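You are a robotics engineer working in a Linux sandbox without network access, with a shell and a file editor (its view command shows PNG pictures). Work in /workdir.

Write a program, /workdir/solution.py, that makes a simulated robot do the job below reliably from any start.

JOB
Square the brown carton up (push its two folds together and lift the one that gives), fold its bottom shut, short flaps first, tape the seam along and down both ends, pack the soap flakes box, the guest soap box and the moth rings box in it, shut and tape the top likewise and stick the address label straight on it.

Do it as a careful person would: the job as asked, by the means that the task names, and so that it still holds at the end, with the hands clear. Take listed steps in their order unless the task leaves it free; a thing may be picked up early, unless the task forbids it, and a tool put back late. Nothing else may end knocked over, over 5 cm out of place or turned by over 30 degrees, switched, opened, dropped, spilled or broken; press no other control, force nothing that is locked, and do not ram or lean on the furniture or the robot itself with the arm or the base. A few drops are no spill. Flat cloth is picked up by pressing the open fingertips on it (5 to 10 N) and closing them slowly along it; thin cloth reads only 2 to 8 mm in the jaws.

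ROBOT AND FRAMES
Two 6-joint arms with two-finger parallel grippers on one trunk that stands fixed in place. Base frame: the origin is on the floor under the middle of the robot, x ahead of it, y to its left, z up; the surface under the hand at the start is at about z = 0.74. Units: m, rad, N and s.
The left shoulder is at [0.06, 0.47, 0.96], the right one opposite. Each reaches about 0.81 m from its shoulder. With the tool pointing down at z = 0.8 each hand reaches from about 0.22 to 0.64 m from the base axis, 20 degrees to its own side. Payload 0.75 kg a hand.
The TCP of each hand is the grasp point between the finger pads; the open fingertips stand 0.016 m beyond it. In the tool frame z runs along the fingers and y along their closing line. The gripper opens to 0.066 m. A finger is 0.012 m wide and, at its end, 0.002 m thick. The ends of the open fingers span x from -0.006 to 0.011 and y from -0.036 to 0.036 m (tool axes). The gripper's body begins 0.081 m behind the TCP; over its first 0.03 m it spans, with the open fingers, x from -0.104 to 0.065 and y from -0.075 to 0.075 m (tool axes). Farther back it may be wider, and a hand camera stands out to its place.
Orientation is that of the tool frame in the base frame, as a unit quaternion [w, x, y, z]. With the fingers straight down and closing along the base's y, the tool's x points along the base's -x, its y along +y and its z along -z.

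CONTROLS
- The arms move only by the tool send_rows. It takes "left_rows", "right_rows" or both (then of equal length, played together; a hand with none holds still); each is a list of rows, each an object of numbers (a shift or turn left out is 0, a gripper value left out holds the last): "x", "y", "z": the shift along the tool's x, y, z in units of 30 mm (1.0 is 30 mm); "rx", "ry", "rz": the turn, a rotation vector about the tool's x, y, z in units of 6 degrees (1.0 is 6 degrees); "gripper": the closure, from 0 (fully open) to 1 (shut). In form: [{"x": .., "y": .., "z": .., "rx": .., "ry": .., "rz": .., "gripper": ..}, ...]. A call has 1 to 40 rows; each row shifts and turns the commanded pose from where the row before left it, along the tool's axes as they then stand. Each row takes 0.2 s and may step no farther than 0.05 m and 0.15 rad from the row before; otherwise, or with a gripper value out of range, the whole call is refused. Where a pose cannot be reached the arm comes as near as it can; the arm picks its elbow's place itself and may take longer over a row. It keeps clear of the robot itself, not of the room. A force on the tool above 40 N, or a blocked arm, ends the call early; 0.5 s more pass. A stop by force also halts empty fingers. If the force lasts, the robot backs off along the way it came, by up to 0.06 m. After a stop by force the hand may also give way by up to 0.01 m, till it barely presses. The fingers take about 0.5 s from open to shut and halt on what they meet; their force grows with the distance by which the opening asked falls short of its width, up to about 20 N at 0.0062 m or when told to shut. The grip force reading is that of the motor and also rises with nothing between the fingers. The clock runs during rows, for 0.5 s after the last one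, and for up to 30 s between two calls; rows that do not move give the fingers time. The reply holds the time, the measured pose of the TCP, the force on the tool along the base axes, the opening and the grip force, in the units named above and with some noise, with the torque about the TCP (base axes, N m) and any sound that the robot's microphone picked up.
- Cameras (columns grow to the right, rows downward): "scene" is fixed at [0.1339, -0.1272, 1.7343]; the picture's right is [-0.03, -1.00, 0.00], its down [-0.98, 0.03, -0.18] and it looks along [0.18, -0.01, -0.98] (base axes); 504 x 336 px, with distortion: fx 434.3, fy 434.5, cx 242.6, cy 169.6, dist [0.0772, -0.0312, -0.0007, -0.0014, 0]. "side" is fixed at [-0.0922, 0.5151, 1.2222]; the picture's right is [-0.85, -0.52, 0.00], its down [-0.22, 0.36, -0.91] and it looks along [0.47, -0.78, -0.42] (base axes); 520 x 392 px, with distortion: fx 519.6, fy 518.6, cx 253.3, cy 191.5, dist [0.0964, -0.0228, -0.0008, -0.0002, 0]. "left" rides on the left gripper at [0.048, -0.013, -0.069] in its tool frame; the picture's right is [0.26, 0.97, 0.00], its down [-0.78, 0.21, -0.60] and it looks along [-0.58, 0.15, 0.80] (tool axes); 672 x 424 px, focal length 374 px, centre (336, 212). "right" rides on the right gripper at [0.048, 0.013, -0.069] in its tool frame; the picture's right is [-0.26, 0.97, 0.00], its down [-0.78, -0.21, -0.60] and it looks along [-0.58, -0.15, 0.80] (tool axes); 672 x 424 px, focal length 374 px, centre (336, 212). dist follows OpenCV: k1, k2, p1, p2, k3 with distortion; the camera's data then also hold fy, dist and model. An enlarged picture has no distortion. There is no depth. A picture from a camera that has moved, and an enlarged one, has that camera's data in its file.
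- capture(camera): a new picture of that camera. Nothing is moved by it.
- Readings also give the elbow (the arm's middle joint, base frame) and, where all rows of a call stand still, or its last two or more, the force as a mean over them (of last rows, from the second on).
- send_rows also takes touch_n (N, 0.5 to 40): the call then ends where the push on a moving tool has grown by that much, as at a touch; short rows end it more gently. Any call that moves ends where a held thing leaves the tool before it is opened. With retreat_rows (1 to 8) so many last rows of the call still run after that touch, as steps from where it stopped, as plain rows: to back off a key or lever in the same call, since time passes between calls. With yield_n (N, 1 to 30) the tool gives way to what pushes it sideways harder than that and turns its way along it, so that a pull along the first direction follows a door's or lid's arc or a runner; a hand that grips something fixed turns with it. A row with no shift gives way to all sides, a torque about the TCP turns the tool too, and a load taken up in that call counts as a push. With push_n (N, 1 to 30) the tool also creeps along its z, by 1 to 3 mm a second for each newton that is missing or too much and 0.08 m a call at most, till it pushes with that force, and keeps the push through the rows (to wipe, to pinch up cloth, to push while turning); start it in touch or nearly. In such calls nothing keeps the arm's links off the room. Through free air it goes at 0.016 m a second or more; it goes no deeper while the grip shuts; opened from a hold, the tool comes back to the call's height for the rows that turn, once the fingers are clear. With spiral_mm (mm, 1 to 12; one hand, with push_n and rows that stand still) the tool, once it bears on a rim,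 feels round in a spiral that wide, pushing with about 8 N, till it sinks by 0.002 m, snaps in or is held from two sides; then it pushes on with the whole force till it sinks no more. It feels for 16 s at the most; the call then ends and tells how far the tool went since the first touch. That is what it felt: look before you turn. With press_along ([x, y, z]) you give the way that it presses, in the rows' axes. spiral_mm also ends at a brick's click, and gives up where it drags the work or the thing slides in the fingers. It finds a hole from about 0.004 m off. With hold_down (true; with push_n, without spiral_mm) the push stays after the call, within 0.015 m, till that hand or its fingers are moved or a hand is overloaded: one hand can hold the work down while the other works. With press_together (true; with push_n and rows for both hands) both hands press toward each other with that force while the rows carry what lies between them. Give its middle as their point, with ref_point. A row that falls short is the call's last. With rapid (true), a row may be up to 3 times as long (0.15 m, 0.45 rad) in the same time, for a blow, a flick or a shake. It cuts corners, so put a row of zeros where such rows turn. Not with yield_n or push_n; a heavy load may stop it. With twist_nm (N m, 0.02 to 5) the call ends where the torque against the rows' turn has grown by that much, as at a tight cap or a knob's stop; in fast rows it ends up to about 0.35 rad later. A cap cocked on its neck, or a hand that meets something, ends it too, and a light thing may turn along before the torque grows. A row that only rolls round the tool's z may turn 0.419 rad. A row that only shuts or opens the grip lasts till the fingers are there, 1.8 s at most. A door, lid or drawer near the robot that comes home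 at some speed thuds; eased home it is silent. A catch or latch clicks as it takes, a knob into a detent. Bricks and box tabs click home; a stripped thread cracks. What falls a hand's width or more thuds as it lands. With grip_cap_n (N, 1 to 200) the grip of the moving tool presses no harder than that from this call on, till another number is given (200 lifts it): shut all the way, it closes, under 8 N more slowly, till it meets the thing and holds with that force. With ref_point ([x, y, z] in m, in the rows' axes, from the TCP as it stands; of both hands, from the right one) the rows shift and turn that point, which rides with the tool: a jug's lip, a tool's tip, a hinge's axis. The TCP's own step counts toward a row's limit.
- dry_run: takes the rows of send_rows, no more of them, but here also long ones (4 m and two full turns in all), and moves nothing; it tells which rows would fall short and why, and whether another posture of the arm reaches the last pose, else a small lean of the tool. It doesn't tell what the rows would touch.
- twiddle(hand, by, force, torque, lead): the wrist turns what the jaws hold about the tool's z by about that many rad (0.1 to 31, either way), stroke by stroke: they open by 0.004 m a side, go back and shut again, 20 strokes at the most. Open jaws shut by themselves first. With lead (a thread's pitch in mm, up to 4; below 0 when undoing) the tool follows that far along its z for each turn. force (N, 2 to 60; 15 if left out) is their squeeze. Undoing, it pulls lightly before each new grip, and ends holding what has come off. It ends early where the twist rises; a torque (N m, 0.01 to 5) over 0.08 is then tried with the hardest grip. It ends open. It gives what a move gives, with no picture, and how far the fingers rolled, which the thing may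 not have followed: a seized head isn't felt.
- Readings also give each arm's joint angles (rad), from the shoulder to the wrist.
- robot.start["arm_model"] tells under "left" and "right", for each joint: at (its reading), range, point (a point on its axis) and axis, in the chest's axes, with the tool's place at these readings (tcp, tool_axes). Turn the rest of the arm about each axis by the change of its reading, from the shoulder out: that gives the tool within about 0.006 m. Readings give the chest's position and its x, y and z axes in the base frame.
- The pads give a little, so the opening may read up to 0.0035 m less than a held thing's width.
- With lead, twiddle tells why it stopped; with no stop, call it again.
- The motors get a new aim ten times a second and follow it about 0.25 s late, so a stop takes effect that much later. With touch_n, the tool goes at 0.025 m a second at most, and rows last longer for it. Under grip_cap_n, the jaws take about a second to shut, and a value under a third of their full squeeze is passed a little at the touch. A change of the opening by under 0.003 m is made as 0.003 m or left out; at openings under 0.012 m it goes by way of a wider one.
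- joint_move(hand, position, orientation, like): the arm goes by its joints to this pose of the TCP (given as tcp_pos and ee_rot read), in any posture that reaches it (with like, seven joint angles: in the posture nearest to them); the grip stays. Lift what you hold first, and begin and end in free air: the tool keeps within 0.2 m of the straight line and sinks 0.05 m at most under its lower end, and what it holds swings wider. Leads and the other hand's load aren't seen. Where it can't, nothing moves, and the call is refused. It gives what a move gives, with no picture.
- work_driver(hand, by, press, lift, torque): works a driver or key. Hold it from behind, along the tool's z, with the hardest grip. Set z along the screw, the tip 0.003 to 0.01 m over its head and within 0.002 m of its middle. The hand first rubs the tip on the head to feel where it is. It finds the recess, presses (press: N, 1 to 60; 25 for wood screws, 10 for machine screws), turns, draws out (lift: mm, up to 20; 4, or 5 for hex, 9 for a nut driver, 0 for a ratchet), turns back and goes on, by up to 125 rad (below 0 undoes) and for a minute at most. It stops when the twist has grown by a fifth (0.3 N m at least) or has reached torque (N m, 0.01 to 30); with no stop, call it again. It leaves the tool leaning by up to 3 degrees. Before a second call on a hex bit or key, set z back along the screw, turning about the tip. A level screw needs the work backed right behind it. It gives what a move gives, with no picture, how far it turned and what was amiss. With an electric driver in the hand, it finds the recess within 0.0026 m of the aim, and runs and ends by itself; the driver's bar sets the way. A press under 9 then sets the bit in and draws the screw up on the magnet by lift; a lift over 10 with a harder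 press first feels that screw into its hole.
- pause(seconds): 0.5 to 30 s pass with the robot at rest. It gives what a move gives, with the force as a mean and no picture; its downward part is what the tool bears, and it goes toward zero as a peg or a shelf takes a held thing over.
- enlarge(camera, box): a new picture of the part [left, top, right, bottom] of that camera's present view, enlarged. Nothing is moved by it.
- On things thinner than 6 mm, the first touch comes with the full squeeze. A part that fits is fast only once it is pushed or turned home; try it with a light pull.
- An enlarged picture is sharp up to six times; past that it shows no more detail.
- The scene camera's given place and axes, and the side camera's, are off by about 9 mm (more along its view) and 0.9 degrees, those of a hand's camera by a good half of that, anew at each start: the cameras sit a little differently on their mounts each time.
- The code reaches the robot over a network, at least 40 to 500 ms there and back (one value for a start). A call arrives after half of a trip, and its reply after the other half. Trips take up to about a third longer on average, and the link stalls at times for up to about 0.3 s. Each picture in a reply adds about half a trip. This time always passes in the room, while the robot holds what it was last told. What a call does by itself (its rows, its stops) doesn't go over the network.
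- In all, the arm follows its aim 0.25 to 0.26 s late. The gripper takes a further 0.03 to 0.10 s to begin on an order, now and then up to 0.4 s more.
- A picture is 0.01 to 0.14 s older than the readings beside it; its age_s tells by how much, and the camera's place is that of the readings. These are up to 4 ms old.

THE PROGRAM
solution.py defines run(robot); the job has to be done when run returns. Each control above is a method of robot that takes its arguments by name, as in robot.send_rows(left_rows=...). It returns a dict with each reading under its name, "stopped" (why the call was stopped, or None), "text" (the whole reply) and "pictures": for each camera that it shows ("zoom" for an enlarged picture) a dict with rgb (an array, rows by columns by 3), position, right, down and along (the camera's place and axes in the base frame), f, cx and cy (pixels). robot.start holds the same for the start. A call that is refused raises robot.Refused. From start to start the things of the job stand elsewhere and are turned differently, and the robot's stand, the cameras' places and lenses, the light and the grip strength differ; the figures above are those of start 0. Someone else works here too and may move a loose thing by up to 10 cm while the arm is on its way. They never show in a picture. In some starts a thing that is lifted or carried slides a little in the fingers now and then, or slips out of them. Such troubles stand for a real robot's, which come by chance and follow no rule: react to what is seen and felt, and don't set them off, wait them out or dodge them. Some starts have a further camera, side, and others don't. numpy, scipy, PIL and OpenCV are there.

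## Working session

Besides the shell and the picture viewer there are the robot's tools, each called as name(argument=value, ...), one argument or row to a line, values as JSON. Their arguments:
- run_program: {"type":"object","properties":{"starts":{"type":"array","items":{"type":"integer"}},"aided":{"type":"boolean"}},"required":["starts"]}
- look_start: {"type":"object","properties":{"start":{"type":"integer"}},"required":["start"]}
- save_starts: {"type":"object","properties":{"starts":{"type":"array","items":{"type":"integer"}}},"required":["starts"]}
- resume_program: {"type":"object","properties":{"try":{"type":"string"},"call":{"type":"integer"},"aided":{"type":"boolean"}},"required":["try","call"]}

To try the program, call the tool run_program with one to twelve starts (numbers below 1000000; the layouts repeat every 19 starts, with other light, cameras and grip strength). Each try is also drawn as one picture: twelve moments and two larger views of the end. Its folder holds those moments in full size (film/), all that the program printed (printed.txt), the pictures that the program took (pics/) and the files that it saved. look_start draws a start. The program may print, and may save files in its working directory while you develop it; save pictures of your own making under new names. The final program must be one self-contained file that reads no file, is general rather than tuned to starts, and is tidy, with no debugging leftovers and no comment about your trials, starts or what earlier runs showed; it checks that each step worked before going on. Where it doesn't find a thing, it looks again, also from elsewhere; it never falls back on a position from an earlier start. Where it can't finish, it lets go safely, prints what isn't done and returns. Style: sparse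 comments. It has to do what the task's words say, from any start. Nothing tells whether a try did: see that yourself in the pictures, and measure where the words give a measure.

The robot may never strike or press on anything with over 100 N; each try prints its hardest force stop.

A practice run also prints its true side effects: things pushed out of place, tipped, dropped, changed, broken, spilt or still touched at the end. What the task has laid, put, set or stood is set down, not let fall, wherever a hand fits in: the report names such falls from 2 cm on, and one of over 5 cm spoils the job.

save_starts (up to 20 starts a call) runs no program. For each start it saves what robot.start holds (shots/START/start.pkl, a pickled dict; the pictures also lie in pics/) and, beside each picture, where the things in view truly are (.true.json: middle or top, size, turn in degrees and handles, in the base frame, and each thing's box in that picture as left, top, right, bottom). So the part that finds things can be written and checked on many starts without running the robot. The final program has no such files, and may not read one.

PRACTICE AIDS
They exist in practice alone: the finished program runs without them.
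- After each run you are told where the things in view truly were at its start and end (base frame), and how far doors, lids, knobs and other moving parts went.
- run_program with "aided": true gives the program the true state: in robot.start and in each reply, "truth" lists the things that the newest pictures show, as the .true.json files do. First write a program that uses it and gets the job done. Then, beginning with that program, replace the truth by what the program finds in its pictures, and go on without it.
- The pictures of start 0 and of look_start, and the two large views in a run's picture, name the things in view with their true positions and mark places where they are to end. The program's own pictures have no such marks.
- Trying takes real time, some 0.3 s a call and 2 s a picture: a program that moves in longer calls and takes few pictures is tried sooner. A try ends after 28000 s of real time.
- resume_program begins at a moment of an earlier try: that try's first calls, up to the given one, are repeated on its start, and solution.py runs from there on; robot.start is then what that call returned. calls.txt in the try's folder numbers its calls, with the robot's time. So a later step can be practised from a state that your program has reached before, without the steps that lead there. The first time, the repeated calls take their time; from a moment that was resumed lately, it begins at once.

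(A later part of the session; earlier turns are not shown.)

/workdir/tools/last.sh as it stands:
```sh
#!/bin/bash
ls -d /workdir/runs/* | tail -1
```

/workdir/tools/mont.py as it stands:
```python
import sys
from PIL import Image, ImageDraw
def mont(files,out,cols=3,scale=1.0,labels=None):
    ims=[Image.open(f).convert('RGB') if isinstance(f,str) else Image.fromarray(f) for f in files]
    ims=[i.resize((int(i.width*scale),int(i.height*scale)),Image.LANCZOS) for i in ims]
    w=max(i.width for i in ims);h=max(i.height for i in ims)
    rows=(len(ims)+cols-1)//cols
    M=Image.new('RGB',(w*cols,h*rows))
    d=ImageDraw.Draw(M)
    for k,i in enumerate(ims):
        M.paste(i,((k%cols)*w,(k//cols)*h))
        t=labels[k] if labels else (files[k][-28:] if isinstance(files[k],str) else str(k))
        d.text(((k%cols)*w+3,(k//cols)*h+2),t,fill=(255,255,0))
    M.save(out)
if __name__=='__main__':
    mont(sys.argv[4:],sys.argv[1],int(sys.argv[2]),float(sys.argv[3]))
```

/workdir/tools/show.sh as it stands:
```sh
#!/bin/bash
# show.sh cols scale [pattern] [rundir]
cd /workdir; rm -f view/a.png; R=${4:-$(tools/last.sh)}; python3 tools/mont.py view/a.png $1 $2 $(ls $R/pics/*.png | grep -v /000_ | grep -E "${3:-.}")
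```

```bash
cd /workdir && cat src/carton.py src/gun.py src/e9.py
```

```text
def hold(b,h,free=None,g=0.8):
    p,R=b.pose(h); P,Q=b.goal[h]; e=np.r_[P+Q[:,2]*0.016-p-R[:,2]*0.016,Ro.from_matrix(Q@R.T).as_rotvec()]
    if free is not None: e[:3]-=free*(e[:3]@free)
    b.bias[h]=b.bias[h]+g*np.linalg.solve(jac(h,b.q(h)),e)
def slant(out,deg): return frame_x(-Z*cos(deg)-out*sin(deg),out*cos(deg)-Z*sin(deg))
def at(P,R,local): return A(P,float)-R@A(local,float),R
def square(b,O,Q):
    ex=Q[:,0]; P=lambda x,z: O+Q@[x,0,z]; ip=np.interp
    def L(a,gap=0,up=0):
        lean=ip(a,[25,85],[3,52])
        return at(P(-0.105-gap,0.0005+0.009*sin(lean)+up),slant(-ex,lean),[-0.001,0,0.016])
    def R(a,gap=0,up=0):
        c=A([0.213+0.147*cos(a),0.004+0.147*sin(a)]); c=c+gap*unit(c); d=ip(a,[20,70],[0.0025,0.005])
        return at(P(c[0]-0.105,c[1]+up),slant(ex,ip(a,[30,90],[30,-10])),[-0.001-0.42*d,0,0.016-d])
    b.goto('right',R(2,0.012,0.055),R(2),R(40),R(100)); b.goto('left',L(2,0.01,0.06),L(2),L(100))
    b.move(left=L(2,0.006,0.012),right=R(2,0.01,0.012),step=0.02); b.move(left=L(2,0.006),right=R(2,0.01),step=0.004)
    b.move(left=L(2),right=R(2,-0.012),step=0.005)
    for a,sq in((8,0.012),(20,0.01),(32,0.008)):
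        hold(b,'left',Z); hold(b,'right',ex); b.move(left=L(a),right=R(a,-sq),step=0.008)
    for h in SH: b.bias[h]=np.zeros(6)
    return L,R
def turn(b,c0,c1,ex,deg,off,tilt,half,look_):
    """half: half sizes (horizontal, vertical) at the start; off: grip point; tilt(t): lean about the tips' line"""
    ey=np.cross(Z,ex); w0=Z if abs(deg)==90 else ey
    def pose(h,t,gap,up=0):
        M=rot(ex,deg*t); out=SG[h]*ex; w=M@w0; n=np.cross(ex,w); c=c0+(c1-c0)*t
        c[2]=0.74+half[0]*abs(sin(deg*t))+half[1]*abs(cos(deg*t))+up
        R=frame(-out*cos(tilt(t))-n*sin(tilt(t)),w*side[h]); k=-0.001 if R[:,0]@out>0 else 0.008
        return at(c+M@off+out*(0.108+gap),R,[0.0035+(k-0.0035)*min(1,abs(tilt(t))/5),0,0.016])
    T=np.linspace(0,1,1+abs(deg)//6); side={}
    for h in SH:
        best=[]
        for side[h] in(1,-1):
            P=[pose(h,t,0.02) for t in T]; m=posture(h,P,b.qg[h])[0]; best.append((m,side[h]))
        print(h,best); side[h]=max(best)[1]
        b.goto(h,pose(h,0,0.05,0.15),*[pose(h,t,0,0.015) for t in T])
    b.move(**{h:pose(h,0,0.025) for h in SH},grips={h:0 for h in SH},step=0.025)
    b.move(**{h:pose(h,0,-0.007) for h in SH},step=0.005); b.rep('left'); b.rep('right'); look_('grip')
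    b.move(**{h:pose(h,0,-0.007,0.02) for h in SH},step=0.008)
    b.play({h:[pose(h,t,-0.007,0.02) for t in T[1:len(T)//2]] for h in SH}); look_('half')
    b.play({h:[pose(h,t,-0.007,0.02) for t in T[len(T)//2:]] for h in SH}); b.rep('left'); b.rep('right'); look_('turned')
    b.move(**{h:pose(h,1,-0.007,0) for h in SH},step=0.004); look_('down')
    b.move(**{h:pose(h,1,0.025) for h in SH},step=0.008); look_('free')
def stand_frame(b):
    T=b.truth; w={n:A(T['brown carton '+n+' wall']['centre']) for n in('left','right','back')}
    c=(w['left']+w['right'])/2; ex=w['right']-w['left']; ex[2]=0; ex=unit(ex if ex[1]<0 else -ex)
    return c+0.048*Z,np.column_stack([ex,np.cross(Z,ex),Z])
def up(g,d): return g[0]+d*Z,g[1]
def shift(g,d): return g[0]+d,g[1]
def pick(b,h,options):
    return max(options,key=lambda f:min(posture(h,f[1],b.qg[h])[0],0.3)-0.02*np.abs(posture(h,f[1],b.qg[h])[1]-b.qg[h]).sum() if posture(h,f[1],b.qg[h])[1] is not None else -9)[0]
def close(b,O,Q,look_,a0=46,stage=None):
    WALLS[:]=O,Q; ex,ey=Q[:,0],Q[:,1]; ip=np.interp; lin=lambda a,c,n: np.linspace(a,c,n+1)[1:]
    def F(u,a,r,off,t):
        half,dz=(0.1065,-0.0035) if abs(u@ex)>0.5 else (0.0765,0); d=0.0017+off
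        return O+t+u*(half-r*sin(a)+d*cos(a))+Z*(dz+r*cos(a)+d*sin(a))
    def straddle(u,lean,t,s):
        R=frame(-Z*cos(lean)-u*sin(lean),s*u)
        return lambda a,off=0: at(F(u,a,0.066*cos(lean)-0.0055,off,t),R,[0.0035,-s*0.034,0.016])
    Ls=pick(b,'left',[(f,[f(a0,0.03),f(90)]) for f in(straddle(-ex,45,0.01*ey,s) for s in(1,-1))])
    def Ra(a,off=0,dx=0,lean=12): return at(F(ex,a,0.055,off,0.022*ey-dx*ex),frame(-Z*cos(lean)-ex*sin(lean),-ex),[0.0035,-0.033,0.016])
    if stage is None:
        b.goto('left',up(Ls(a0,0.02),0.05),Ls(a0),Ls(90)); b.goto('right',up(Ra(0,0.015,0,25),0.04),Ra(0),Ra(90),Ra(90,0,0.02,0))
        b.move(left=Ls(a0,0.008),right=Ra(0,0.012),grips={'left':0,'right':0},step=0.025)
        b.play({'left':[Ls(a) for a in lin(a0,97,8)]}); look_('straddle'); b.rep('left')
        out=[Ls(70,0.005),up(Ls(50,0.03),0.01)]; O=O-0.004*ex
        b.move(right=Ra(0),step=0.006)
        b.play({'right':[Ra(a) for a in lin(0,92,13)]}); look_('rb'); b.rep('left'); b.rep('right')
        b.move(right=Ra(92,0,0.0185),step=0.005); b.move(right=Ra(98,0,0.022,0),step=0.005,turn=0.05); look_('span'); b.rep('right')
        b.move(left=shift(b.goal['left'],-0.03*ex+0.02*Z),step=0.01); b.rep('right'); look_('spanned'); b.mark('spanned')
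    def pinch(s):
        def f(a,lead=0,back=0):
            R=frame(ex,s*(ey*cos(a+lead)-Z*sin(a+lead))); return tip(F(-ey,a,0.058,-0.0017,-(0.083+back)*ex),R)
        return f
    if stage!='one':
        Ln=pick(b,'left',[(f,[f(0,0,0.06),f(0),f(40),f(72,14)]) for f in map(pinch,(1,-1))])
        b.move(left=shift(b.goal['left'],-0.05*ex+0.06*Z)); b.goto('left',Ln(0,0,0.07),Ln(0),Ln(40),Ln(72,14)); b.move(left=Ln(0),step=0.02,grips={'left':0.2})
        b.grip('left',1); look_('pinched'); b.rep('left')
        for As in(lin(0,12,3),lin(12,24,3),lin(24,48,5),lin(48,72,5)):
            b.play({'left':[Ln(a,min(a,14)) for a in As]}); look_(f'l{As[-1]}'); b.rep('left'); print(b.last['left_moment'])
        b.play({'left':[Ln(a) for a in lin(72,42,4)]}); b.grip('left',0.6); b.move(left=Ln(42,0,0.06),step=0.02); look_('let go')
        b.mark('one')
    Lt=pick(b,'left',[(f,[f(35,0.03),f(90)]) for f in(straddle(-ey,42,-0.01*ex,s) for s in(1,-1))])
    def push(x): R=frame_x(unit(-Z*0.77-ex*0.61-ey*0.18),x); return lambda a,off=0: tip(F(ey,a,0.057,off+0.003,0.0*ex),R)
    b.by('left',-0.07*ey); b.goto('left',shift(Lt(35,0.04),-0.14*ex+0.03*Z),Lt(35,0.04),Lt(90)); b.move(left=Lt(30,0.03),grips={'left':0}); b.move(left=Lt(33,0.004),step=0.012)
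    b.play({'left':[Lt(a) for a in lin(33,62,5)]}); look_('straddle1'); b.rep('left')
    b.play({'left':[Lt(a) for a in lin(62,98,6)]}); look_('straddle2'); b.rep('left'); O=O-0.004*ey
    b.by('right',0.02*Z,step=0.01); b.move(right=Ra(90,0.1,-0.05,30),grips={'right':1}); look_('out')
    Rf=pick(b,'right',[(f,[shift(f(0,0.03),0.1*ex+0.05*Z),f(0),f(90)]) for f in map(push,(Z,-Z))])
    b.goto('right',shift(Rf(0,0.03),0.12*ex+0.06*Z),Rf(0),Rf(90)); b.move(right=shift(Rf(0,0.03),0.02*Z)); b.move(right=Rf(0,0.012),step=0.02)
    for As in(lin(-10,20,5),lin(20,50,5),lin(50,96,7)):
        b.play({'right':[Rf(a) for a in As]}); look_(f'far{As[-1]}'); b.rep('right')
    b.move(left=Lt(50,0.03),right=up(Rf(65),0.06),step=0.012); look_('closed')
def gun(b,tag,pic=True):
    p,R=b.pose('right')
    if pic: b.zat('side',p+R[:,2]*0.17,0.14)
    else: b.note(b.r.pause(seconds=0.5))
    g=b.truth.get('red tape gun')
    if g is None: b.cap('right'); g=b.truth['red tape gun']
    c=R.T@(A(g['centre'])-p)*1000; h=R.T@(A(g['handles'][0])-p)*1000; d=c-h
    sw=math.degrees(math.atan2(-d[0],d[2])); ip=math.degrees(math.atan2(d[1],math.hypot(d[0],d[2])))-10.6
    print(tag,'in tool: h',h.round(0),'swing',round(sw,1),'inplane',round(ip,1))
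    if np.linalg.norm(h)>50: return 20
    if pic: b.mem['gun']=(sw,h/1000)
    return sw
def gun_at(b,P,phi,pull=-Y):
    sw,h=b.mem['gun']; S=rot(Y,-sw)
    R=frame(-Z*cos(phi)-pull*sin(phi),-pull*cos(phi)+Z*sin(phi))@S.T
    return A(P)-R@(h+S@[0,-0.035,0.2345]),R
def take_gun(b,G,yaw):
    Q=rot(Z,yaw)
    R=frame_x(-Z,Q[:,0]*-1); p=G+Q@[-0.088,-0.0175,0.008]
    b.jmove(right=(p+0.15*Z,R)); b.move(right=(p+0.06*Z,R))
    b.move(right=(p,R),step=0.02)
    b.grip('right',1)
    def arc(a): return p+Q[:,0]*0.235*(1-cos(a))+Z*(0.235*sin(a)-0.029*(1-cos(a))),R
    b.play({'right':[arc(a) for a in np.linspace(0,80,14)[1:]]})
    p=A([0.47,-0.48,1.02]); a=gun(b,'align')+4
    b.move(right=(p,rot(Y,-a)@DOWN),turn=0.06)
    b.move(right=(A([0.38,-0.45,1.08]),DOWN),turn=0.1); gun(b,'vertical')
def gun_pose(b,P,phi,pull,give=0):
    sw,h=b.mem['gun']; S=rot(Y,-sw); M=rot(X,-give); t=phi-give
    R=frame(-Z*cos(t)-pull*sin(t),-pull*cos(t)+Z*sin(t))@S.T
    return A(P)-R@(h+S@M@[0,-0.035,0.2345])+0.006*Z,R
def gun_points(b):
    sw,h=b.mem['gun']; t=np.radians(np.arange(0,360,20))
    P=[(x,0.027+0.055*math.cos(a),0.1254+0.055*math.sin(a)) for a in t for x in(-0.025,0,0.028)]
    P+=[(x,-0.035+0.0125*math.cos(a),0.2345+0.0125*math.sin(a)) for a in t[::3] for x in(-0.025,0,0.028)]
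    P+=[(0.028,y,z) for z in np.arange(0.05,0.23,0.015) for y in(-0.012-(z-0.05)*0.16,)]+[(x,y,z) for x in(-0.019,0.019) for y in(-0.01,0.01) for z in np.arange(0,0.06,0.015)]
    return h+A(P)@(rot(Y,-sw)@rot(X,-b.mem.get('give',0))).T
def closed_frame(b):
    T=b.truth; t=T['brown carton']; Q=rot(Z,t['yaw']); O=A(t['centre'])+Q@[0,0.0765,0]; O[2]=t['centre'][2]+0.048
    return O,Q
def run(robot):
    b=Bot(robot,CAL); lin=lambda a,c,n: np.linspace(a,c,n+1)[1:]; ip=np.interp
    O,Q=A([0.318,-0.112,0.912]),rot(Z,-90); ex,ey=Q[:,0],Q[:,1]; P=lambda x,y,z: O+Q@[x,y,z]; WALLS[:]=O,Q
    def look_(t,c=('scene',),x=0):
        b.rep('right',t); st(b,t,c,P(x,0,0.0),0.14); gun(b,t,0)
    def H(x,z,az,lean=45): M=rot(Z,az); return tip(P(x,0,z),frame(-Z*cos(lean)+M@ex*sin(lean),M@ey))
    def G(x,z,phi,a,press,give=6.2):
        n=-ex*cos(a)+Z*sin(a); return gun_pose(b,P(x,0,z)+n*(0.0125-press),phi,ex,give)
    b.mem['give']=6
    if STAGE=='moved':
        b.move(right=G(0.12,0.1,45,90,0,0))
        b.goto('left',H(-0.1,0.12,0,42),H(-0.08,0,0,42)); b.move(left=H(-0.08,0.055,0,42)); b.move(left=H(-0.08,-0.012,0,42),step=0.008); b.rep('left')
        b.move(right=G(-0.02,0.015,45,90,0,0),step=0.025); b.move(right=G(-0.02,0.0015,45,90,0.012),step=0.006)
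        b.play({'right':[G(x,0.0015,ip(x,[0.03,0.108],[45,60]),90,0.012) for x in lin(-0.02,0.108,14)]}); b.mark('end')
        b.move(right=G(0.122,0.004,65,135,0,4),step=0.008); b.move(right=G(0.118,-0.014,78,180,0,3),step=0.01); look_('out',('side',),0.1)
        b.move(right=G(0.108,-0.01,78,180,0.008,3),step=0.004); look_('land',('side',),0.1)
        b.move(right=G(0.108,-0.04,78,180,0.008,3),step=0.006); look_('down',('side',),0.1)
        b.move(right=G(0.16,-0.02,60,180,0,0),step=0.015); b.move(right=G(0.2,0.05,35,180,0,0),step=0.015); look_('away',('side',),0.05)
        b.move(left=H(-0.1,0.05,0,42),step=0.015); b.mark('tacked')
    O=A([0.319,-0.109,0.912])
    N=lambda z,d=0: shift(H(-0.035,z,80,47),(-0.05-d)*ey)
    def W(z,phi,a,press,give=6.2,x=-0.108):
        n=-ex*cos(a)+Z*sin(a); return gun_pose(b,P(x,0,z)+n*(0.0125-press),phi,rot(Z,-5*cos(a))@ex,give)
    b.move(left=shift(H(-0.12,0.06,60),-0.15*ey)); b.move(left=N(0.05,0.05)); b.move(left=N(0.02)); b.move(left=N(-0.025),step=0.006); b.rep('left')
    b.move(right=G(0.0,0.04,30,90,0,0)); b.move(right=G(-0.135,0.03,28,0,0,0)); b.move(right=W(-0.04,17,0,0,0,-0.118),step=0.02)
    b.move(right=W(-0.04,16,0,0.018),step=0.006); look_('wall',x=-0.05)
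    b.play({'right':[W(z,ip(z,[-0.04,0],[16,21]),0,0.018) for z in lin(-0.04,0,8)]}); look_('up',x=-0.05)
    b.play({'right':[W(0.0015,21,a,ip(a,[0,90],[0.018,0.01])) for a in lin(0,90,8)]}); look_('edge',x=-0.05)
    b.play({'right':[G(x,0.0015,ip(x,[-0.108,0],[21,30]),90,0.012) for x in lin(-0.108,0,12)]}); look_('end')
    b.move(right=G(0.1,0.08,40,90,0,0),step=0.015); look_('away',('side','scene'))
    b.move(left=N(0.06,0.03),step=0.015); b.jmove(left=look('left',P(-0.28,-0.03,0.06),P(-0.108,0,-0.02),-Z)); b.cap('left'); b.mark('taped')
```

resume_program(
  try="060_start6",
  call=210,
  aided=true,
)

```text
start 6: the program ran to its end; ended at 401 s after 62 calls; force stops 0; side effects: parcel gun is still touched; picture: runs/064_start6/film.png
truly, at the start (base frame, m): brown carton middle [0.375, -0.055, 0.742], turned -94.0 degrees; soap flakes box middle [0.381, 0.119, 0.77], turned -148.0 degrees; brown carton inside top [0.333, -0.052, 0.818], turned -94.0 degrees; guest soap box middle [0.365, 0.24, 0.76], turned 172.0 degrees; moth rings box middle [0.243, 0.165, 0.771], turned -102.0 degrees; address label middle [0.513, 0.165, 0.815], turned -86.0 degrees; brown carton left wall middle [0.377, -0.025, 0.748], turned to 2.0 degrees (shut 90.0, open 0.0); brown carton left bottom flap middle [0.295, -0.02, 0.748], turned to 0.0 degrees (shut 90.0, open 0.0); brown carton front bottom flap middle [0.289, -0.05, 0.742], turned to 0.0 degrees (shut 90.0, open 0.0); brown carton back wall middle [0.366, -0.205, 0.751], turned to 178.0 degrees (shut 90.0, open 0.0); brown carton left top flap middle [0.46, -0.031, 0.748], turned to 0.0 degrees (shut 90.0, open 0.0); brown carton back bottom flap middle [0.279, -0.199, 0.751],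 turned to 0.0 degrees (shut 90.0, open 0.0); brown carton front top flap middle [0.462, -0.061, 0.742], turned to 0.0 degrees (shut 90.0, open 0.0); brown carton right wall middle [0.364, -0.235, 0.744], turned to 2.0 degrees (shut 90.0, open 0.0); brown carton back top flap middle [0.452, -0.211, 0.751], turned to 0.0 degrees (shut 90.0, open 0.0); brown carton right bottom flap middle [0.281, -0.229, 0.744], turned to -0.0 degrees (shut 90.0, open 0.0)
truly, at the end (base frame, m): brown carton middle [0.24, -0.121, 0.864], turned -92.0 degrees; soap flakes box middle [0.301, 0.411, 0.77], turned -89.0 degrees; brown carton inside top [0.316, -0.124, 0.906], turned -92.0 degrees; guest soap box middle [0.404, 0.472, 0.76], turned 90.0 degrees; moth rings box middle [0.302, 0.521, 0.771], turned -90.0 degrees; address label middle [0.513, 0.165, 0.815], turned -86.0 degrees; red tape gun middle [0.321, -0.262, 1.148], turned 89.0 degrees; brown carton left wall middle [0.32, -0.02, 0.864], turned to 87.4 degrees (shut 90.0, open 0.0); brown carton left bottom flap middle [0.317, -0.058, 0.908], turned to 90.0 degrees (shut 90.0, open 0.0); brown carton left top flap middle [0.32, -0.021, 0.782], turned to 0.7 degrees (shut 90.0, open 0.0); brown carton front bottom flap middle [0.278, -0.122, 0.912], turned to 90.3 degrees (shut 90.0, open 0.0); brown carton back bottom flap middle [0.355, -0.132, 0.912], turned to 90.2 degrees (shut 90.0, open 0.0); brown carton back wall middle [0.393, -0.133, 0.864], turned to 92.6 degrees (shut 90.0, open 0.0); brown carton front top flap middle [0.24, -0.121, 0.778], turned to 1.2 degrees (shut 90.0, open 0.0); brown carton back top flap middle [0.392, -0.133, 0.778], turned to 0.8 degrees (shut 90.0, open 0.0); brown carton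 right bottom flap middle [0.315, -0.196, 0.908], turned to 90.0 degrees (shut 90.0, open 0.0)
truly, parts that move: brown carton left wall turns from 90 (shut) to 0 (open) degrees: 2 at the start, 2 to 87.5 on the way, 87.4 at the end; brown carton left bottom flap turns from 90 (shut) to 0 (open) degrees: 0 at the start, 0 to 90 on the way, 90 at the end; brown carton front bottom flap turns from 90 (shut) to 0 (open) degrees: 0 at the start, 0 to 90.3 on the way, 90.3 at the end; brown carton back wall turns from 90 (shut) to 0 (open) degrees: 178 at the start, 92.5 to 178 on the way, 92.6 at the end; brown carton left top flap turns from 90 (shut) to 0 (open) degrees: 0 at the start, 0 to 0.7 on the way, 0.7 at the end; brown carton back bottom flap turns from 90 (shut) to 0 (open) degrees: 0 at the start, 0 to 90.3 on the way, 90.2 at the end; brown carton front top flap turns from 90 (shut) to 0 (open) degrees: 0 at the start, 0 to 1.3 on the way, 1.2 at the end; brown carton right wall turns from 90 (shut) to 0 (open) degrees: 2 at the start, 2 to 87.5 on the way, 87.4 at the end
864] -90.0 90 | in [0.319, -0.109, 0.906] -90.0 | BB=90.3 BT=0.8 BW=92.5 FB=90.3 FT=0.8 LB=90.0 LT=0.7 LW=87.5 RB=90.0
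land in tool: h [-2. -0.  6.] swing -1.6 inplane -2.9
down r t=339.2 p=[ 0.314 -0.452  0.962] e=[-1. -1. -2.] r=[-1.1 -0.1  0.2] F=[ 1.7 -2.2 -0.5] w=0.0221 g=31.9
down | C [0.242, -0.109, 0.864] -90.0 90 | in [0.319, -0.109, 0.906] -90.0 | BB=90.3 BT=0.8 FB=90.3 FT=0.8 LB=90.0 LT=0.7 RB=90.0 RW=87.5
down in tool: h [-1.  0.  5.] swing -1.0 inplane -3.6
TEXT ['heard: snap']
away r t=347.1 p=[ 0.315 -0.435  1.183] e=[-0. -2. -2.] r=[-0.7  0.8 -0.5] F=[ -4.4   2.  -10.4] w=0.0221 g=32.0
away | C [0.242, -0.109, 0.864] -90.0 90 | in [0.319, -0.109, 0.906] -90.0 | BB=90.3 BT=0.8 BW=92.5 FB=90.3 FT=0.8 LB=90.0 LT=0.7 LW=87.5 RB=90.0
away in tool: h [-3. -2.  6.] swing -1.6 inplane -3.0
MARK tacked 239
 l t=361.3 p=[ 0.265 -0.077  0.931] e=[ 6. -4. 31.] r=[-1.3 -2.2 -1.5] F=[ 0.3 -4.3 19.9] w=0.066 g=0.0
TEXT ['heard: rip']
wall r t=369.0 p=[ 0.31  -0.03   1.119] e=[-4.  7. -0.] r=[1.  0.3 0.9] F=[ -7.1  -7.  -14.4] w=0.0228 g=32.0
wall | C [0.241, -0.108, 0.864] -90.0 90 | in [0.317, -0.109, 0.906] -90.0 | BB=90.3 BT=0.3 FB=90.3 FT=1.3 LB=90.0 LT=0.7 RB=90.0 RW=87.5
wall in tool: h [-1. -2.  8.] swing -1.6 inplane 6.9
TEXT ['heard: rip']
up r t=373.9 p=[ 0.309 -0.047  1.147] e=[-3. 10. -8.] r=[0.2 0.8 0.9] F=[ 4.8 16.4 -0.8] w=0.0228 g=32.0
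up | C [0.241, -0.108, 0.864] -90.0 90 | in [0.317, -0.109, 0.906] -90.0 | BB=90.3 FB=90.3 FT=1.3 LB=90.0 LT=0.7 RB=90.0 RW=87.5
up in tool: h [-2. -1.  8.] swing -2.1 inplane 6.6
edge r t=378.6 p=[ 0.315 -0.051  1.158] e=[-1.  1. -1.] r=[-0.1  0.6 -0. ] F=[ -8.1 -10.5 -13.8] w=0.0228 g=32.0
edge | C [0.241, -0.108, 0.864] -90.0 90 | in [0.317, -0.109, 0.906] -90.0 | BB=90.2 FB=90.3 FT=1.3 LB=90.0 LT=0.7 RB=90.0 RW=87.4
edge in tool: h [-2. -2.  9.] swing -1.9 inplane 6.5
TEXT ['heard: rip, rip, rip']
end r t=384.1 p=[ 0.314 -0.196  1.151] e=[-2.  1.  5.] r=[ 1.  -0.5  0. ] F=[4.8 4.2 7.8] w=0.0228 g=32.1
end | C [0.241, -0.108, 0.864] -90.0 90 | in [0.317, -0.109, 0.906] -90.0 | BB=90.2 FB=90.3 FT=1.3 LB=90.0 LT=0.7 RB=90.0 RW=87.4
end in tool: h [-2. -1.  8.] swing -1.6 inplane 6.0
TEXT ['heard: snap']
away r t=389.7 p=[ 0.317 -0.338  1.214] e=[ 1. -3. -4.] r=[-1.   0.7 -0.5] F=[-0.6  0.8 -8.9] w=0.0216 g=31.8
away | C [0.241, -0.108, 0.864] -90.0 90 | in [0.317, -0.109, 0.906] -90.0 | BB=90.2 FB=90.3 FT=1.3 LB=90.0 LT=0.7 RB=90.0 RW=87.4
away in tool: h [-2. -1.  8.] swing -0.7 inplane 0.5
MARK taped 272
```

```bash
cd /workdir && head -20 runs/064_start6/printed.txt | cut -c1-200; ls runs/064_start6/pics | grep png; tools/show.sh 4 0.85 "zoom|_left"
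```

```text
 l t=316.2 p=[ 0.319 -0.027  0.932] e=[ 1. -3. 18.] r=[-1.7 -1.  -0.2] F=[ 0.9  2.4 14.4] w=0.0648 g=0.1
TEXT ['heard: rip']
TEXT ['heard: rip, rip']
MARK end 218
out r t=329.9 p=[ 0.313 -0.471  0.988] e=[-2. -2. -2.] r=[-1.   0.4  0. ] F=[ 1.4 -0.2 -1.7] w=0.0221 g=32.3
out | C [0.242, -0.109, 0.864] -90.0 90 | in [0.319, -0.109, 0.906] -90.0 | BB=90.3 BT=0.8 BW=92.5 FB=90.3 FT=0.8 LB=90.0 LT=0.7 LW=87.5 RB=90.0
out in tool: h [-2.  0.  6.] swing -1.8 inplane -3.2
land r t=334.6 p=[ 0.313 -0.453  0.992] e=[-2. -1. -2.] r=[-1.1  0.1  0.2] F=[ 5.1 -5.2 -6.4] w=0.0221 g=32.1
land | C [0.242, -0.109, 0.864] -90.0 90 | in [0.319, -0.109, 0.906] -90.0 | BB=90.3 BT=0.8 BW=92.5 FB=90.3 FT=0.8 LB=90.0 LT=0.7 LW=87.5 RB=90.0
land in tool: h [-2. -0.  6.] swing -1.6 inplane -2.9
down r t=339.2 p=[ 0.314 -0.452  0.962] e=[-1. -1. -2.] r=[-1.1 -0.1  0.2] F=[ 1.7 -2.2 -0.5] w=0.0221 g=31.9
down | C [0.242, -0.109, 0.864] -90.0 90 | in [0.319, -0.109, 0.906] -90.0 | BB=90.3 BT=0.8 FB=90.3 FT=0.8 LB=90.0 LT=0.7 RB=90.0 RW=87.5
down in tool: h [-1.  0.  5.] swing -1.0 inplane -3.6
TEXT ['heard: snap']
away r t=347.1 p=[ 0.315 -0.435  1.183] e=[-0. -2. -2.] r=[-0.7  0.8 -0.5] F=[ -4.4   2.  -10.4] w=0.0221 g=32.0
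away | C [0.242, -0.109, 0.864] -90.0 90 | in [0.319, -0.109, 0.906] -90.0 | BB=90.3 BT=0.8 BW=92.5 FB=90.3 FT=0.8 LB=90.0 LT=0.7 LW=87.5 RB=90.0
away in tool: h [-3. -2.  6.] swing -1.6 inplane -3.0
MARK tacked 239
 l t=361.3 p=[ 0.265 -0.077  0.931] e=[ 6. -4. 31.] r=[-1.3 -2.2 -1.5] F=[ 0.3 -4.3 19.9] w=0.066 g=0.0
TEXT ['heard: rip']
268_side.png
269_zoom.png
273_zoom.png
277_zoom.png
283_zoom.png
297_scene.png
298_zoom.png
302_zoom.png
306_zoom.png
310_zoom.png
315_zoom.png
316_zoom.png
321_left.png
```

View /workdir/view/a.png

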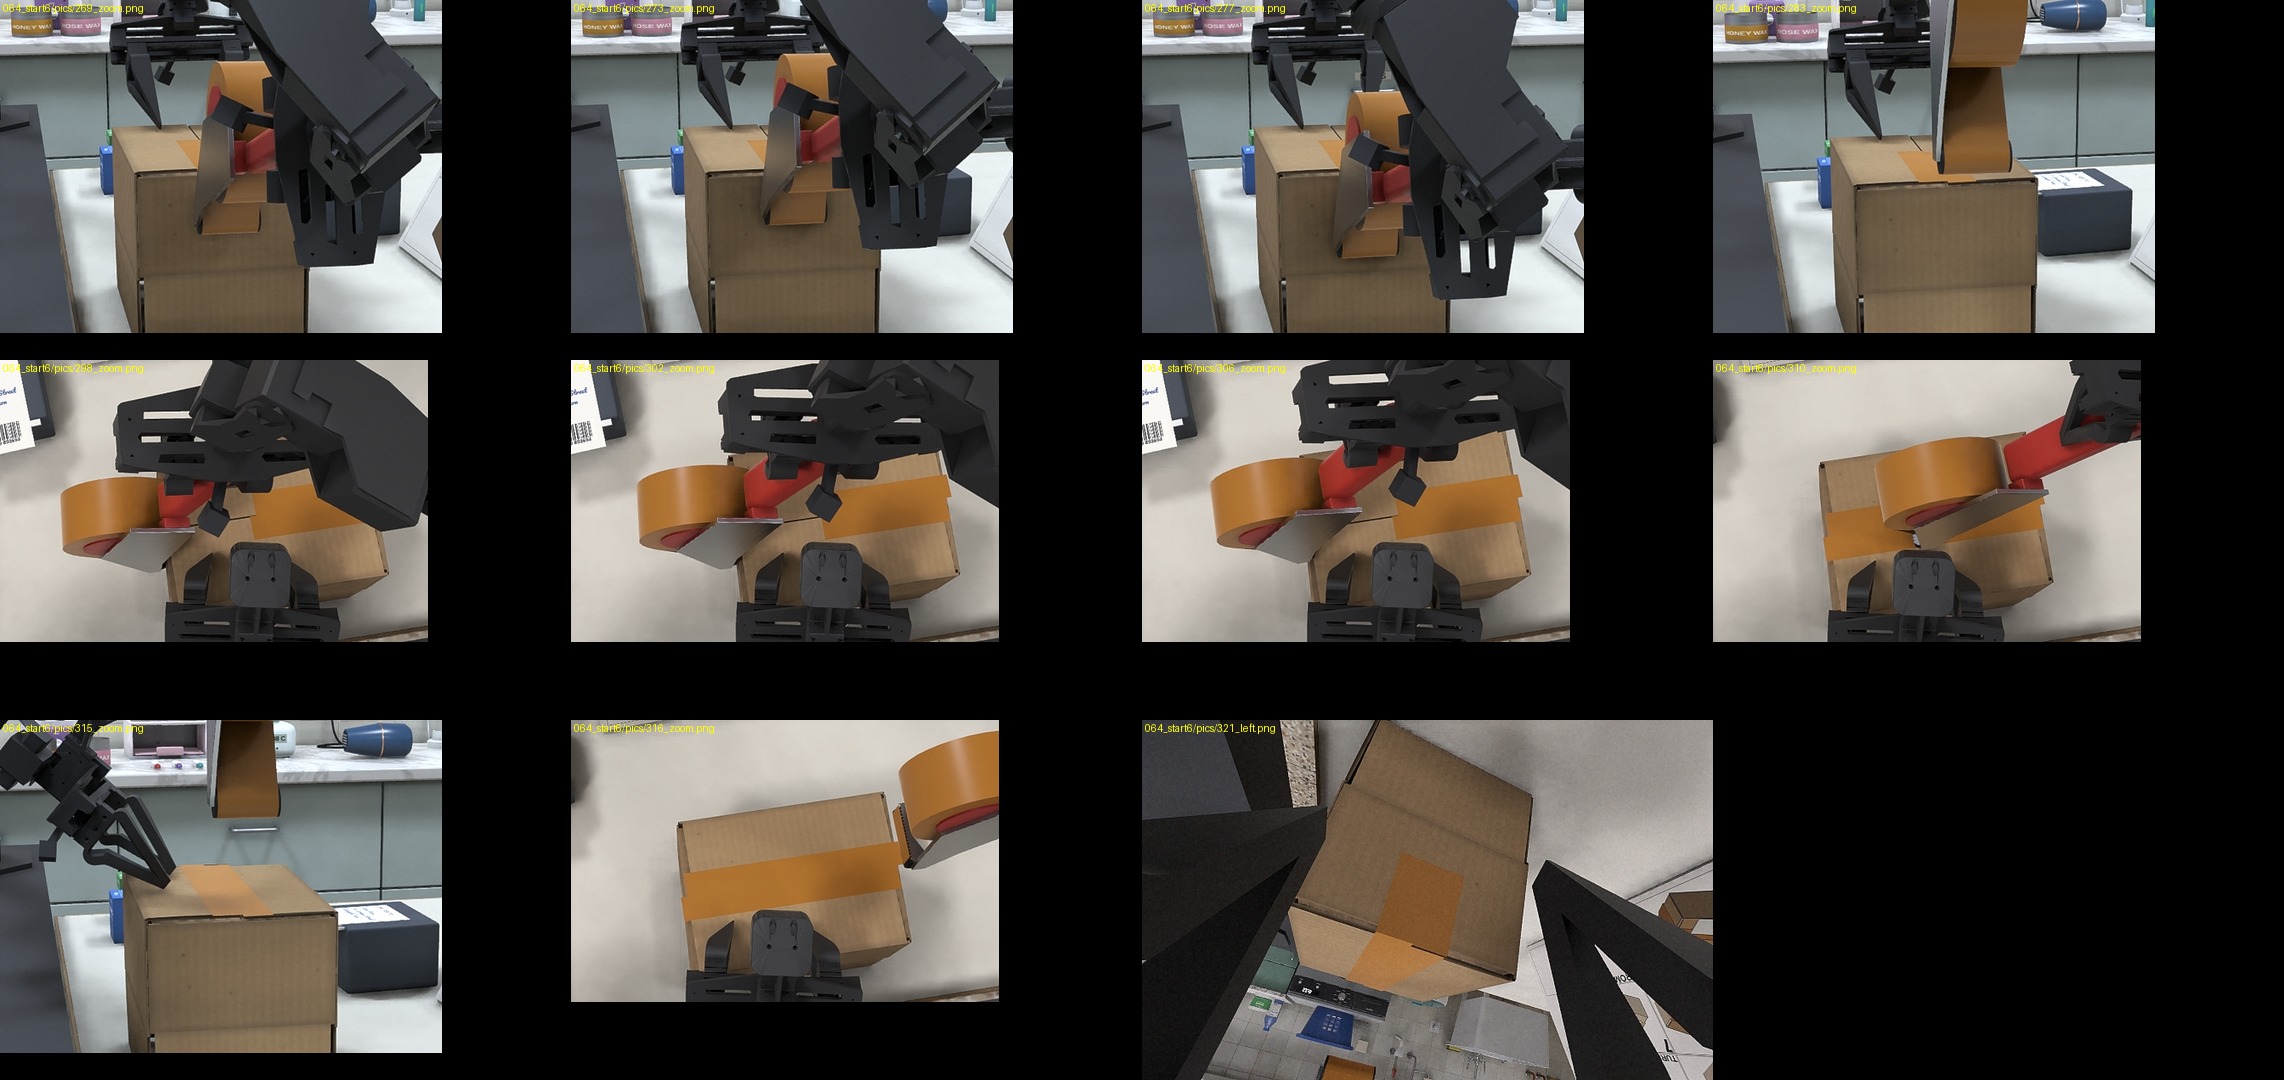

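```bash
cd /workdir && cat tools/mk.py tools/b.sh tools/show.sh; cat tools/fake.py; cat src/geo.py src/box.py src/e3.py src/e8.py; sed -n '/^def run/,$p' runs/042_start6/solution.py | cut -c1-260
```

```text
import sys,json,pickle,glob,os
# mk.py start[:run:tag] files...
a=sys.argv[1].split(':'); os.chdir('/workdir'); R=None
if len(a)>1:
    d=glob.glob(f'runs/{int(a[1]):03d}_*')[0]; s=pickle.load(open(d+'/states.pkl','rb'))[a[2]]; R=pickle.dumps(s); print('resume',os.path.basename(d),s[0])
open('solution.py','w').write(open('src/lib.py').read()+f"CAL={json.load(open('cal_dev.json'))[a[0]]}\nRESUME={R!r}\nSTAGE={(a[2] if R else None)!r}\n"+''.join(open(f).read() for f in sys.argv[2:]))
#!/bin/bash
cd /workdir; python3 tools/mk.py "$@" && python3 tools/fake.py
#!/bin/bash
# show.sh cols scale [pattern] [rundir]
cd /workdir; rm -f view/a.png; R=${4:-$(tools/last.sh)}; python3 tools/mont.py view/a.png $1 $2 $(ls $R/pics/*.png | grep -v /000_ | grep -E "${3:-.}")
# offline kinematic dry run of solution.py: fake.py [run:tag]   (truth frozen at what the resume state / start 6 holds)
import sys,os,pickle,numpy as np,traceback
from scipy.spatial import cKDTree
os.chdir('/workdir'); G={'__name__':'x'}; src=open('solution.py').read(); geo=open('src/geo.py').read(); os.makedirs('/tmp/fake',exist_ok=True); os.chdir('/tmp/fake')
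exec(compile(src,'solution.py','exec'),G)
if 'arm_points' not in G: exec(geo,G)
globals().update({k:v for k,v in G.items() if k[0]!='_'})
class Fake:
    class Refused(Exception): pass
    def __init__(s):
        s.w={'left':.066,'right':.066}; s.seen=set(); s.tr=[]
        if RESUME: n,d,T=pickle.loads(RESUME); s.q={h:d['qg'][h]-A(CAL[h][:6]) for h in SH}; s.c=dict(d['cmd']); s.w.update(d['mem'].get('w',{}))
        else:
            S=pickle.load(open('/workdir/shots/6/start.pkl','rb')); s.q={h:q6(S[h+'_joint angles']) for h in SH}; s.c={h:fk(h,s.q[h]) for h in SH}
            import json,glob
            for f in glob.glob('/workdir/shots/6/**/*.true.json',recursive=True):
                d=json.load(open(f)); s.tr+=d if isinstance(d,list) else d['things']
        s.start=s.reply()
    def reply(s):
        r={'text':'','stopped':None,'clock':0,'truth':s.tr}
        pic=dict(position=A([0,0,2.]),right=X,down=Y,along=-Z,f=400,cx=200,cy=200,rgb=np.zeros((336,504,3),np.uint8)); r['pictures']={c:pic for c in('scene','side','left','right','zoom')}
        for h in SH:
            p,R=fk(h,s.q[h]); r.update({h+'_tcp_pos':p,h+'_ee_rot':quat(R),h+'_joint angles':list(np.insert(s.q[h],2,0)),h+'_wrist_force':[0,0,0],h+'_mean force':[0,0,0],h+'_moment':[0,0,0],h+'_width':s.w[h],h+'_grasp_force':0})
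        return r
    def check(s):
        line=[f.lineno for f in traceback.extract_stack() if f.filename=='solution.py' and f.name not in('f','play','move','by','grip','goto','jmove','<lambda>')][-1]
        qt={h:G['BOT'].qg[h] if 0 else s.q[h]+A(CAL[h][:6]) for h in SH}; P={h:arm_points(h,qt[h],s.w[h]) for h in SH}
        if 'gun' in G['BOT'].mem and 'gun_points' in G: p,R=fk('right',qt['right']); P['right']=(np.vstack([P['right'][0],p+gun_points(G['BOT'])@R.T]),P['right'][1])
        def say(k,v): 
            if (line,k) not in s.seen or v<s.low[line,k]-0.003: s.seen.add((line,k)); s.__dict__.setdefault('low',{})[line,k]=v; W[line,k]=v
        T=cKDTree(P['left'][0]); d=min(T.query(P['right'][0])[0].min(),T.query(P['right'][1])[0].min()-.04,cKDTree(P['right'][0]).query(P['left'][1])[0].min()-.04)
        if d<0.025: say('hands',d)
        for h in SH:
            p=arm_points(h,s.q[h],s.w[h])[0]; k=np.maximum(p[:,0]-0.175,p[:,2]-0.832).min()
            if k<0.012: say(h+' keepout',k)
            p=P[h][0]; far=np.linalg.norm(p-fk(h,qt[h])[0],axis=1)>0.055
            if p[far,2].min()<0.748: say(h+' table',p[far,2].min()-0.74)
            if WALLS:
                far[len(hand_points(h,0.01)):]=False; d=np.abs((p[far]-WALLS[0]+0.048*Z)@WALLS[1])-[0.108,0.078,0.048]; d=(np.linalg.norm(np.maximum(d,0),axis=1)+np.minimum(d.max(1),0)).min()
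                if d<0.008: say(h+' walls',d)
            m=min((s.q[h]-LO).min(),(HI-s.q[h]).min())
            if m<0.06: say(h+' limit',m)
    def send_rows(s,left_rows=(),right_rows=(),**kw):
        for i in range(max(len(left_rows),len(right_rows))):
            for h,rows in(('left',left_rows),('right',right_rows)):
                if rows:
                    r=rows[i]; p,R=s.c[h]; s.c[h]=p+R@A([r['x'],r['y'],r['z']])*.03,R@Ro.from_rotvec(np.radians(6*A([r['rx'],r['ry'],r['rz']]))).as_matrix()
                    q=ik_near(h,*s.c[h],s.q[h]); assert q is not None,'reach'; s.q[h]=q-sag(q)
                    if 'gripper' in r: s.w[h]=.066*(1-r['gripper'])
            s.check()
        return s.reply()
    def joint_move(s,hand,position,orientation,like):
        s.c[hand]=A(position),R_of(orientation); q=ik_near(hand,*s.c[hand],q6(like)); q0=s.q[hand]
        for t in np.linspace(0,1,10): s.q[hand]=q0+(q-sag(q)-q0)*t; s.check() if 'BOT' in G else 0
        return s.reply()
    def __getattr__(s,k):
        if k in('pause','capture','enlarge'): return lambda **kw: s.reply()
        raise AttributeError(k)
W={}; G['print']=lambda *a,**k:None
try: G['run'](Fake()); print('fake ok')
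except Exception as e: print('FAKE FAIL',[ (f.lineno,f.line[:90]) for f in traceback.extract_tb(e.__traceback__) if f.filename=='solution.py'][:2],repr(e)[:200])
L=src.split('\n')
for (l,k),v in W.items(): print(f'{k} {v*1000:.0f} @{l}: {L[l-1].strip()[:100]}')
def block(lo,hi,step=0.014):
    g=[np.linspace(a,c,max(2,math.ceil((c-a)/step)+1)) for a,c in zip(lo,hi)]
    P=np.stack(np.meshgrid(*g),-1).reshape(-1,3)
    return P[((P==A(lo))|(P==A(hi))).any(1)]
def hand_points(h,width):
    P=[block((-0.033,-0.075,-0.1),(0.027,0.075,-0.075)),block((0.035,SG[h]*0.013-0.011,-0.088),(0.057,SG[h]*0.013+0.011,-0.068)),
       block((-0.104,-0.022,-0.125),(-0.055,0.022,-0.085)),block((-0.055,-0.02,-0.125),(-0.03,0.02,-0.1)),block((-0.033,-0.035,-0.225),(0.03,0.035,-0.1),0.02)]
    for d in np.linspace(0,0.084,8):
        k=min(d,0.064); x0,x1=-0.001-0.42*k,0.008+0.31*k
        P.append([(x,s*(width/2+y),0.016-d) for s in(-1,1) for x in np.linspace(x0,x1,3) for y in(0.087*k,0.002+0.42*k)])
    return np.vstack(P)
def arm_points(h,q,width):
    p,R=fk(h,q); w=p-0.2*R[:,2]; e=SH[h]+Rz(SG[h]*q[0])@Ry(q[1])@[0.06,0,0.3]
    return p+hand_points(h,width)@R.T,np.linspace(w,e,12)
def park(b,name,P):
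    t=b.truth[name]; c=A(t['centre']); a=(t['yaw']+90)%180-90
    if abs(t['size'][0]-t['size'][1])<0.002: a=(a+45)%90-45+90
    y=rot(Z,a)[:,0]; y=y if y[1]>0 else -y
    R=frame(-Z,y); p=c.copy(); p[2]=0.74+t['size'][2]-0.012
    b.jmove(left=(p+0.1*Z,R)); b.grip('left',0); b.move(left=(p+0.04*Z,R)); b.move(left=(p,R),step=0.02)
    b.grip('left',1,kw={}) if 0 else b.grip('left',1,grip_cap_n=8); b.rep('left','held')
    b.by('left',0.09*Z); q=A([*P,p[2]]); b.move(left=(q+0.09*Z,DOWN)); b.move(left=(q,DOWN),step=0.02); b.grip('left',0); b.by('left',0.1*Z)
def lean(Q,deg,roll='rail'):
    ex=Q[:,0]; z=-Z*cos(deg)+ex*sin(deg)
    return frame(z,-ex*cos(deg)-Z*sin(deg)) if roll=='rail' else frame_x(z,-Z)
def run(robot):
    b=Bot(robot,CAL)
    b.cap('scene'); O,Q=cframe(b)
    P=lambda x,y,z: O+Q@[x,y,z]
    look_=lambda t,c=('side',): st(b,t,c,P(0.08,-0.03,0.05),0.19)
    if STAGE is None:
        for n,p in (('moth rings box',(0.3,0.52)),('guest soap box',(0.4,0.47)),('soap flakes box',(0.3,0.41))): park(b,n,p)
        b.mark('parked')
    if STAGE in(None,'parked'):
        R=lean(Q,0); b.jmove(right=tip(P(0.02,0,0.06),R)); b.move(right=tip(P(0.02,0,0.005),R),step=0.015); b.rep('right')
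        O=A([0.35,0.0,0.74]); Q=rot(Z,-90)
        b.move(right=tip(P(0.02,0,0.005),lean(Q,0)),step=0.01); b.rep('right'); b.by('right',0.08*Z); look_('slid'); O,Q=cframe(b)
        b.mark('slid')
    if STAGE in(None,'parked','slid'):
        RL=lean(Q,15); RR=lean(Q,-45,'cam'); R2=lean(Q,40)
        F=lambda x,y,z,R=RL: tip(P(x,y,z),R,0.034)
        b.goto('right',tip(P(0.095,0.03,0.07),RR),tip(P(0.095,0.03,0),RR)); b.grip('right',0); b.goto('left',F(0.036,-0.108,0.07),F(0.036,-0.108,0))
        b.move(right=tip(P(0.095,0.03,-0.002),RR),left=F(0.036,-0.108,0.02),step=0.015); b.rep('right')
        b.move(left=F(0.039,-0.108,0.009),step=0.005); b.rep('left'); b.zoom('left',[150,150,450,424]); look_('on')
        b.move(left=F(0.045,-0.108,0.007),step=0.003); b.rep('left')
        G=lambda a,x,R=RL: F(x,-0.05-0.058*cos(a),0.006+0.058*sin(a),R)
        b.move(left=G(0,0.056),step=0.003); b.rep('left'); b.zoom('left',[150,150,450,424]); look_('push')
        b.play({'left':[G(a,0.056) for a in np.linspace(0,38,9)[1:]]}); b.rep('left'); look_('a45')
        b.move(left=G(38,0.03),step=0.015); b.move(left=F(0.035,-0.11,0.019,R2),step=0.02); look_('back')
        b.move(left=F(0.062,-0.11,0.019,R2),step=0.01); look_('under')
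        for a0,a1 in((10,60),(60,95),(95,110)):
            b.play({'left':[G(a,0.062,R2) for a in np.linspace(a0,a1,6)]}); b.rep('left'); look_(f'a{a1}')
        b.move(left=F(0.0,-0.1,0.1,R2)); look_('free')
        b.mark('flap')
def closed_frame(b):
    T=b.truth; t=T['brown carton']; Q=rot(Z,t['yaw']); O=A(t['centre'])+Q@[0,0.0765,0]; O[2]=t['centre'][2]+0.048
    return O,Q
def run(robot):
    b=Bot(robot,CAL); fake='fake' in str(type(robot)).lower(); lin=lambda a,c,n: np.linspace(a,c,n+1)[1:]
    b.cap('scene'); O,Q=closed_frame(b); ex,ey=Q[:,0],Q[:,1]; P=lambda x,y,z: O+Q@[x,y,z]; WALLS[:]=O,Q; print(O,ex)
    look_=lambda t,c=('side',): st(b,t,c,P(0.03,0,0.0),0.15)
    H=lambda x,z: tip(P(x,0,z),frame(-Z*cos(35)+Q[:,0]*sin(35),Q[:,1]))
    b.by('right',0.08*Z+0.12*ex); b.goto('right',(A([0.3,-0.42,1.0]),DOWN)); b.grip('right',0)
    take_gun(b,A([0.376,-0.464,0.769]),2)
    b.by('left',0.08*Z-0.04*ex); b.goto('left',H(-0.04,0.1),H(-0.04,0)); b.move(left=H(-0.04,0.05)); b.move(left=H(-0.04,0.002),step=0.008); b.rep('left'); look_('held')
    O=A([0.32,-0.11,O[2]]); Q=rot(Z,-90); WALLS[:]=[]
    b.move(left=H(-0.04,0.002),step=0.01); b.rep('left'); b.move(left=H(-0.04,0.1),step=0.015); look_('dragged',('scene',))
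    b.jmove(left=(A([0.3,0.15,1.1]),DOWN))
    b.jmove(right=(A([0.3,-0.29,1.2]),rot(Z,-90)@DOWN))
    b.goto('left',look('left',A([0.3,0.03,1.1]),A([0.3,-0.29,1.08]),-Z)); b.cap('left')
    b.jmove(right=(A([0.3,-0.29,1.2]),rot(Z,90)@DOWN)); b.cap('left')
    b.jmove(right=(A([0.3,-0.3,1.2]),DOWN)); gun(b,'x'); b.mark('moved')
def run(robot):
    b=Bot(robot,CAL)
    b.cap('scene'); O,Q=cframe(b); ex,ey=Q[:,0],Q[:,1]
    look_=lambda t,c=('side',): st(b,t,c,O+Q@[0.0,-0.03,0.07],0.2)
    if STAGE=='slid':
        L,R=square(b,O,Q)
        As=np.linspace(32,90,15)[1:]
        b.play({'left':[L(a) for a in As],'right':[R(a,-0.005,-np.interp(a,[50,90],[0,0.008])) for a in As]}); b.rep('left'); b.rep('right'); look_('90')
        b.move(left=L(90,0.03,0.02),step=0.008); b.rep('right'); look_('alone'); b.mark('held')
    pass
    def F(a,off=0,r=0.06):
        psi=np.interp(a,[0,100],[0,30]); z=Q@[cos(psi),sin(psi),-0.2]
        return tip(O+Q@[-0.1035+r*sin(a)-(0.003+off)*cos(a),-0.05-r*cos(a)-(0.003+off)*sin(a),0.1],frame_x(z,-Z))
    b.move(left=L(60,0.08,0.1),grips={'left':1}); b.goto('left',F(0,0.08),F(0),F(50),F(100)); b.move(left=F(0),step=0.01); look_('at')
    a0=0
    for a1 in(45,85,100):
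        b.play({'left':[F(a) for a in np.linspace(a0,a1,2+(a1-a0)//8)[1:]]}); a0=a1; b.rep('left'); look_(f'f{a1}')
    b.mark('folded')
    b.play({'left':[F(a) for a in np.linspace(100,0,12)[1:]]}); look_('back')
    b.by('right',0.03*Z,step=0.005); look_('free')
```

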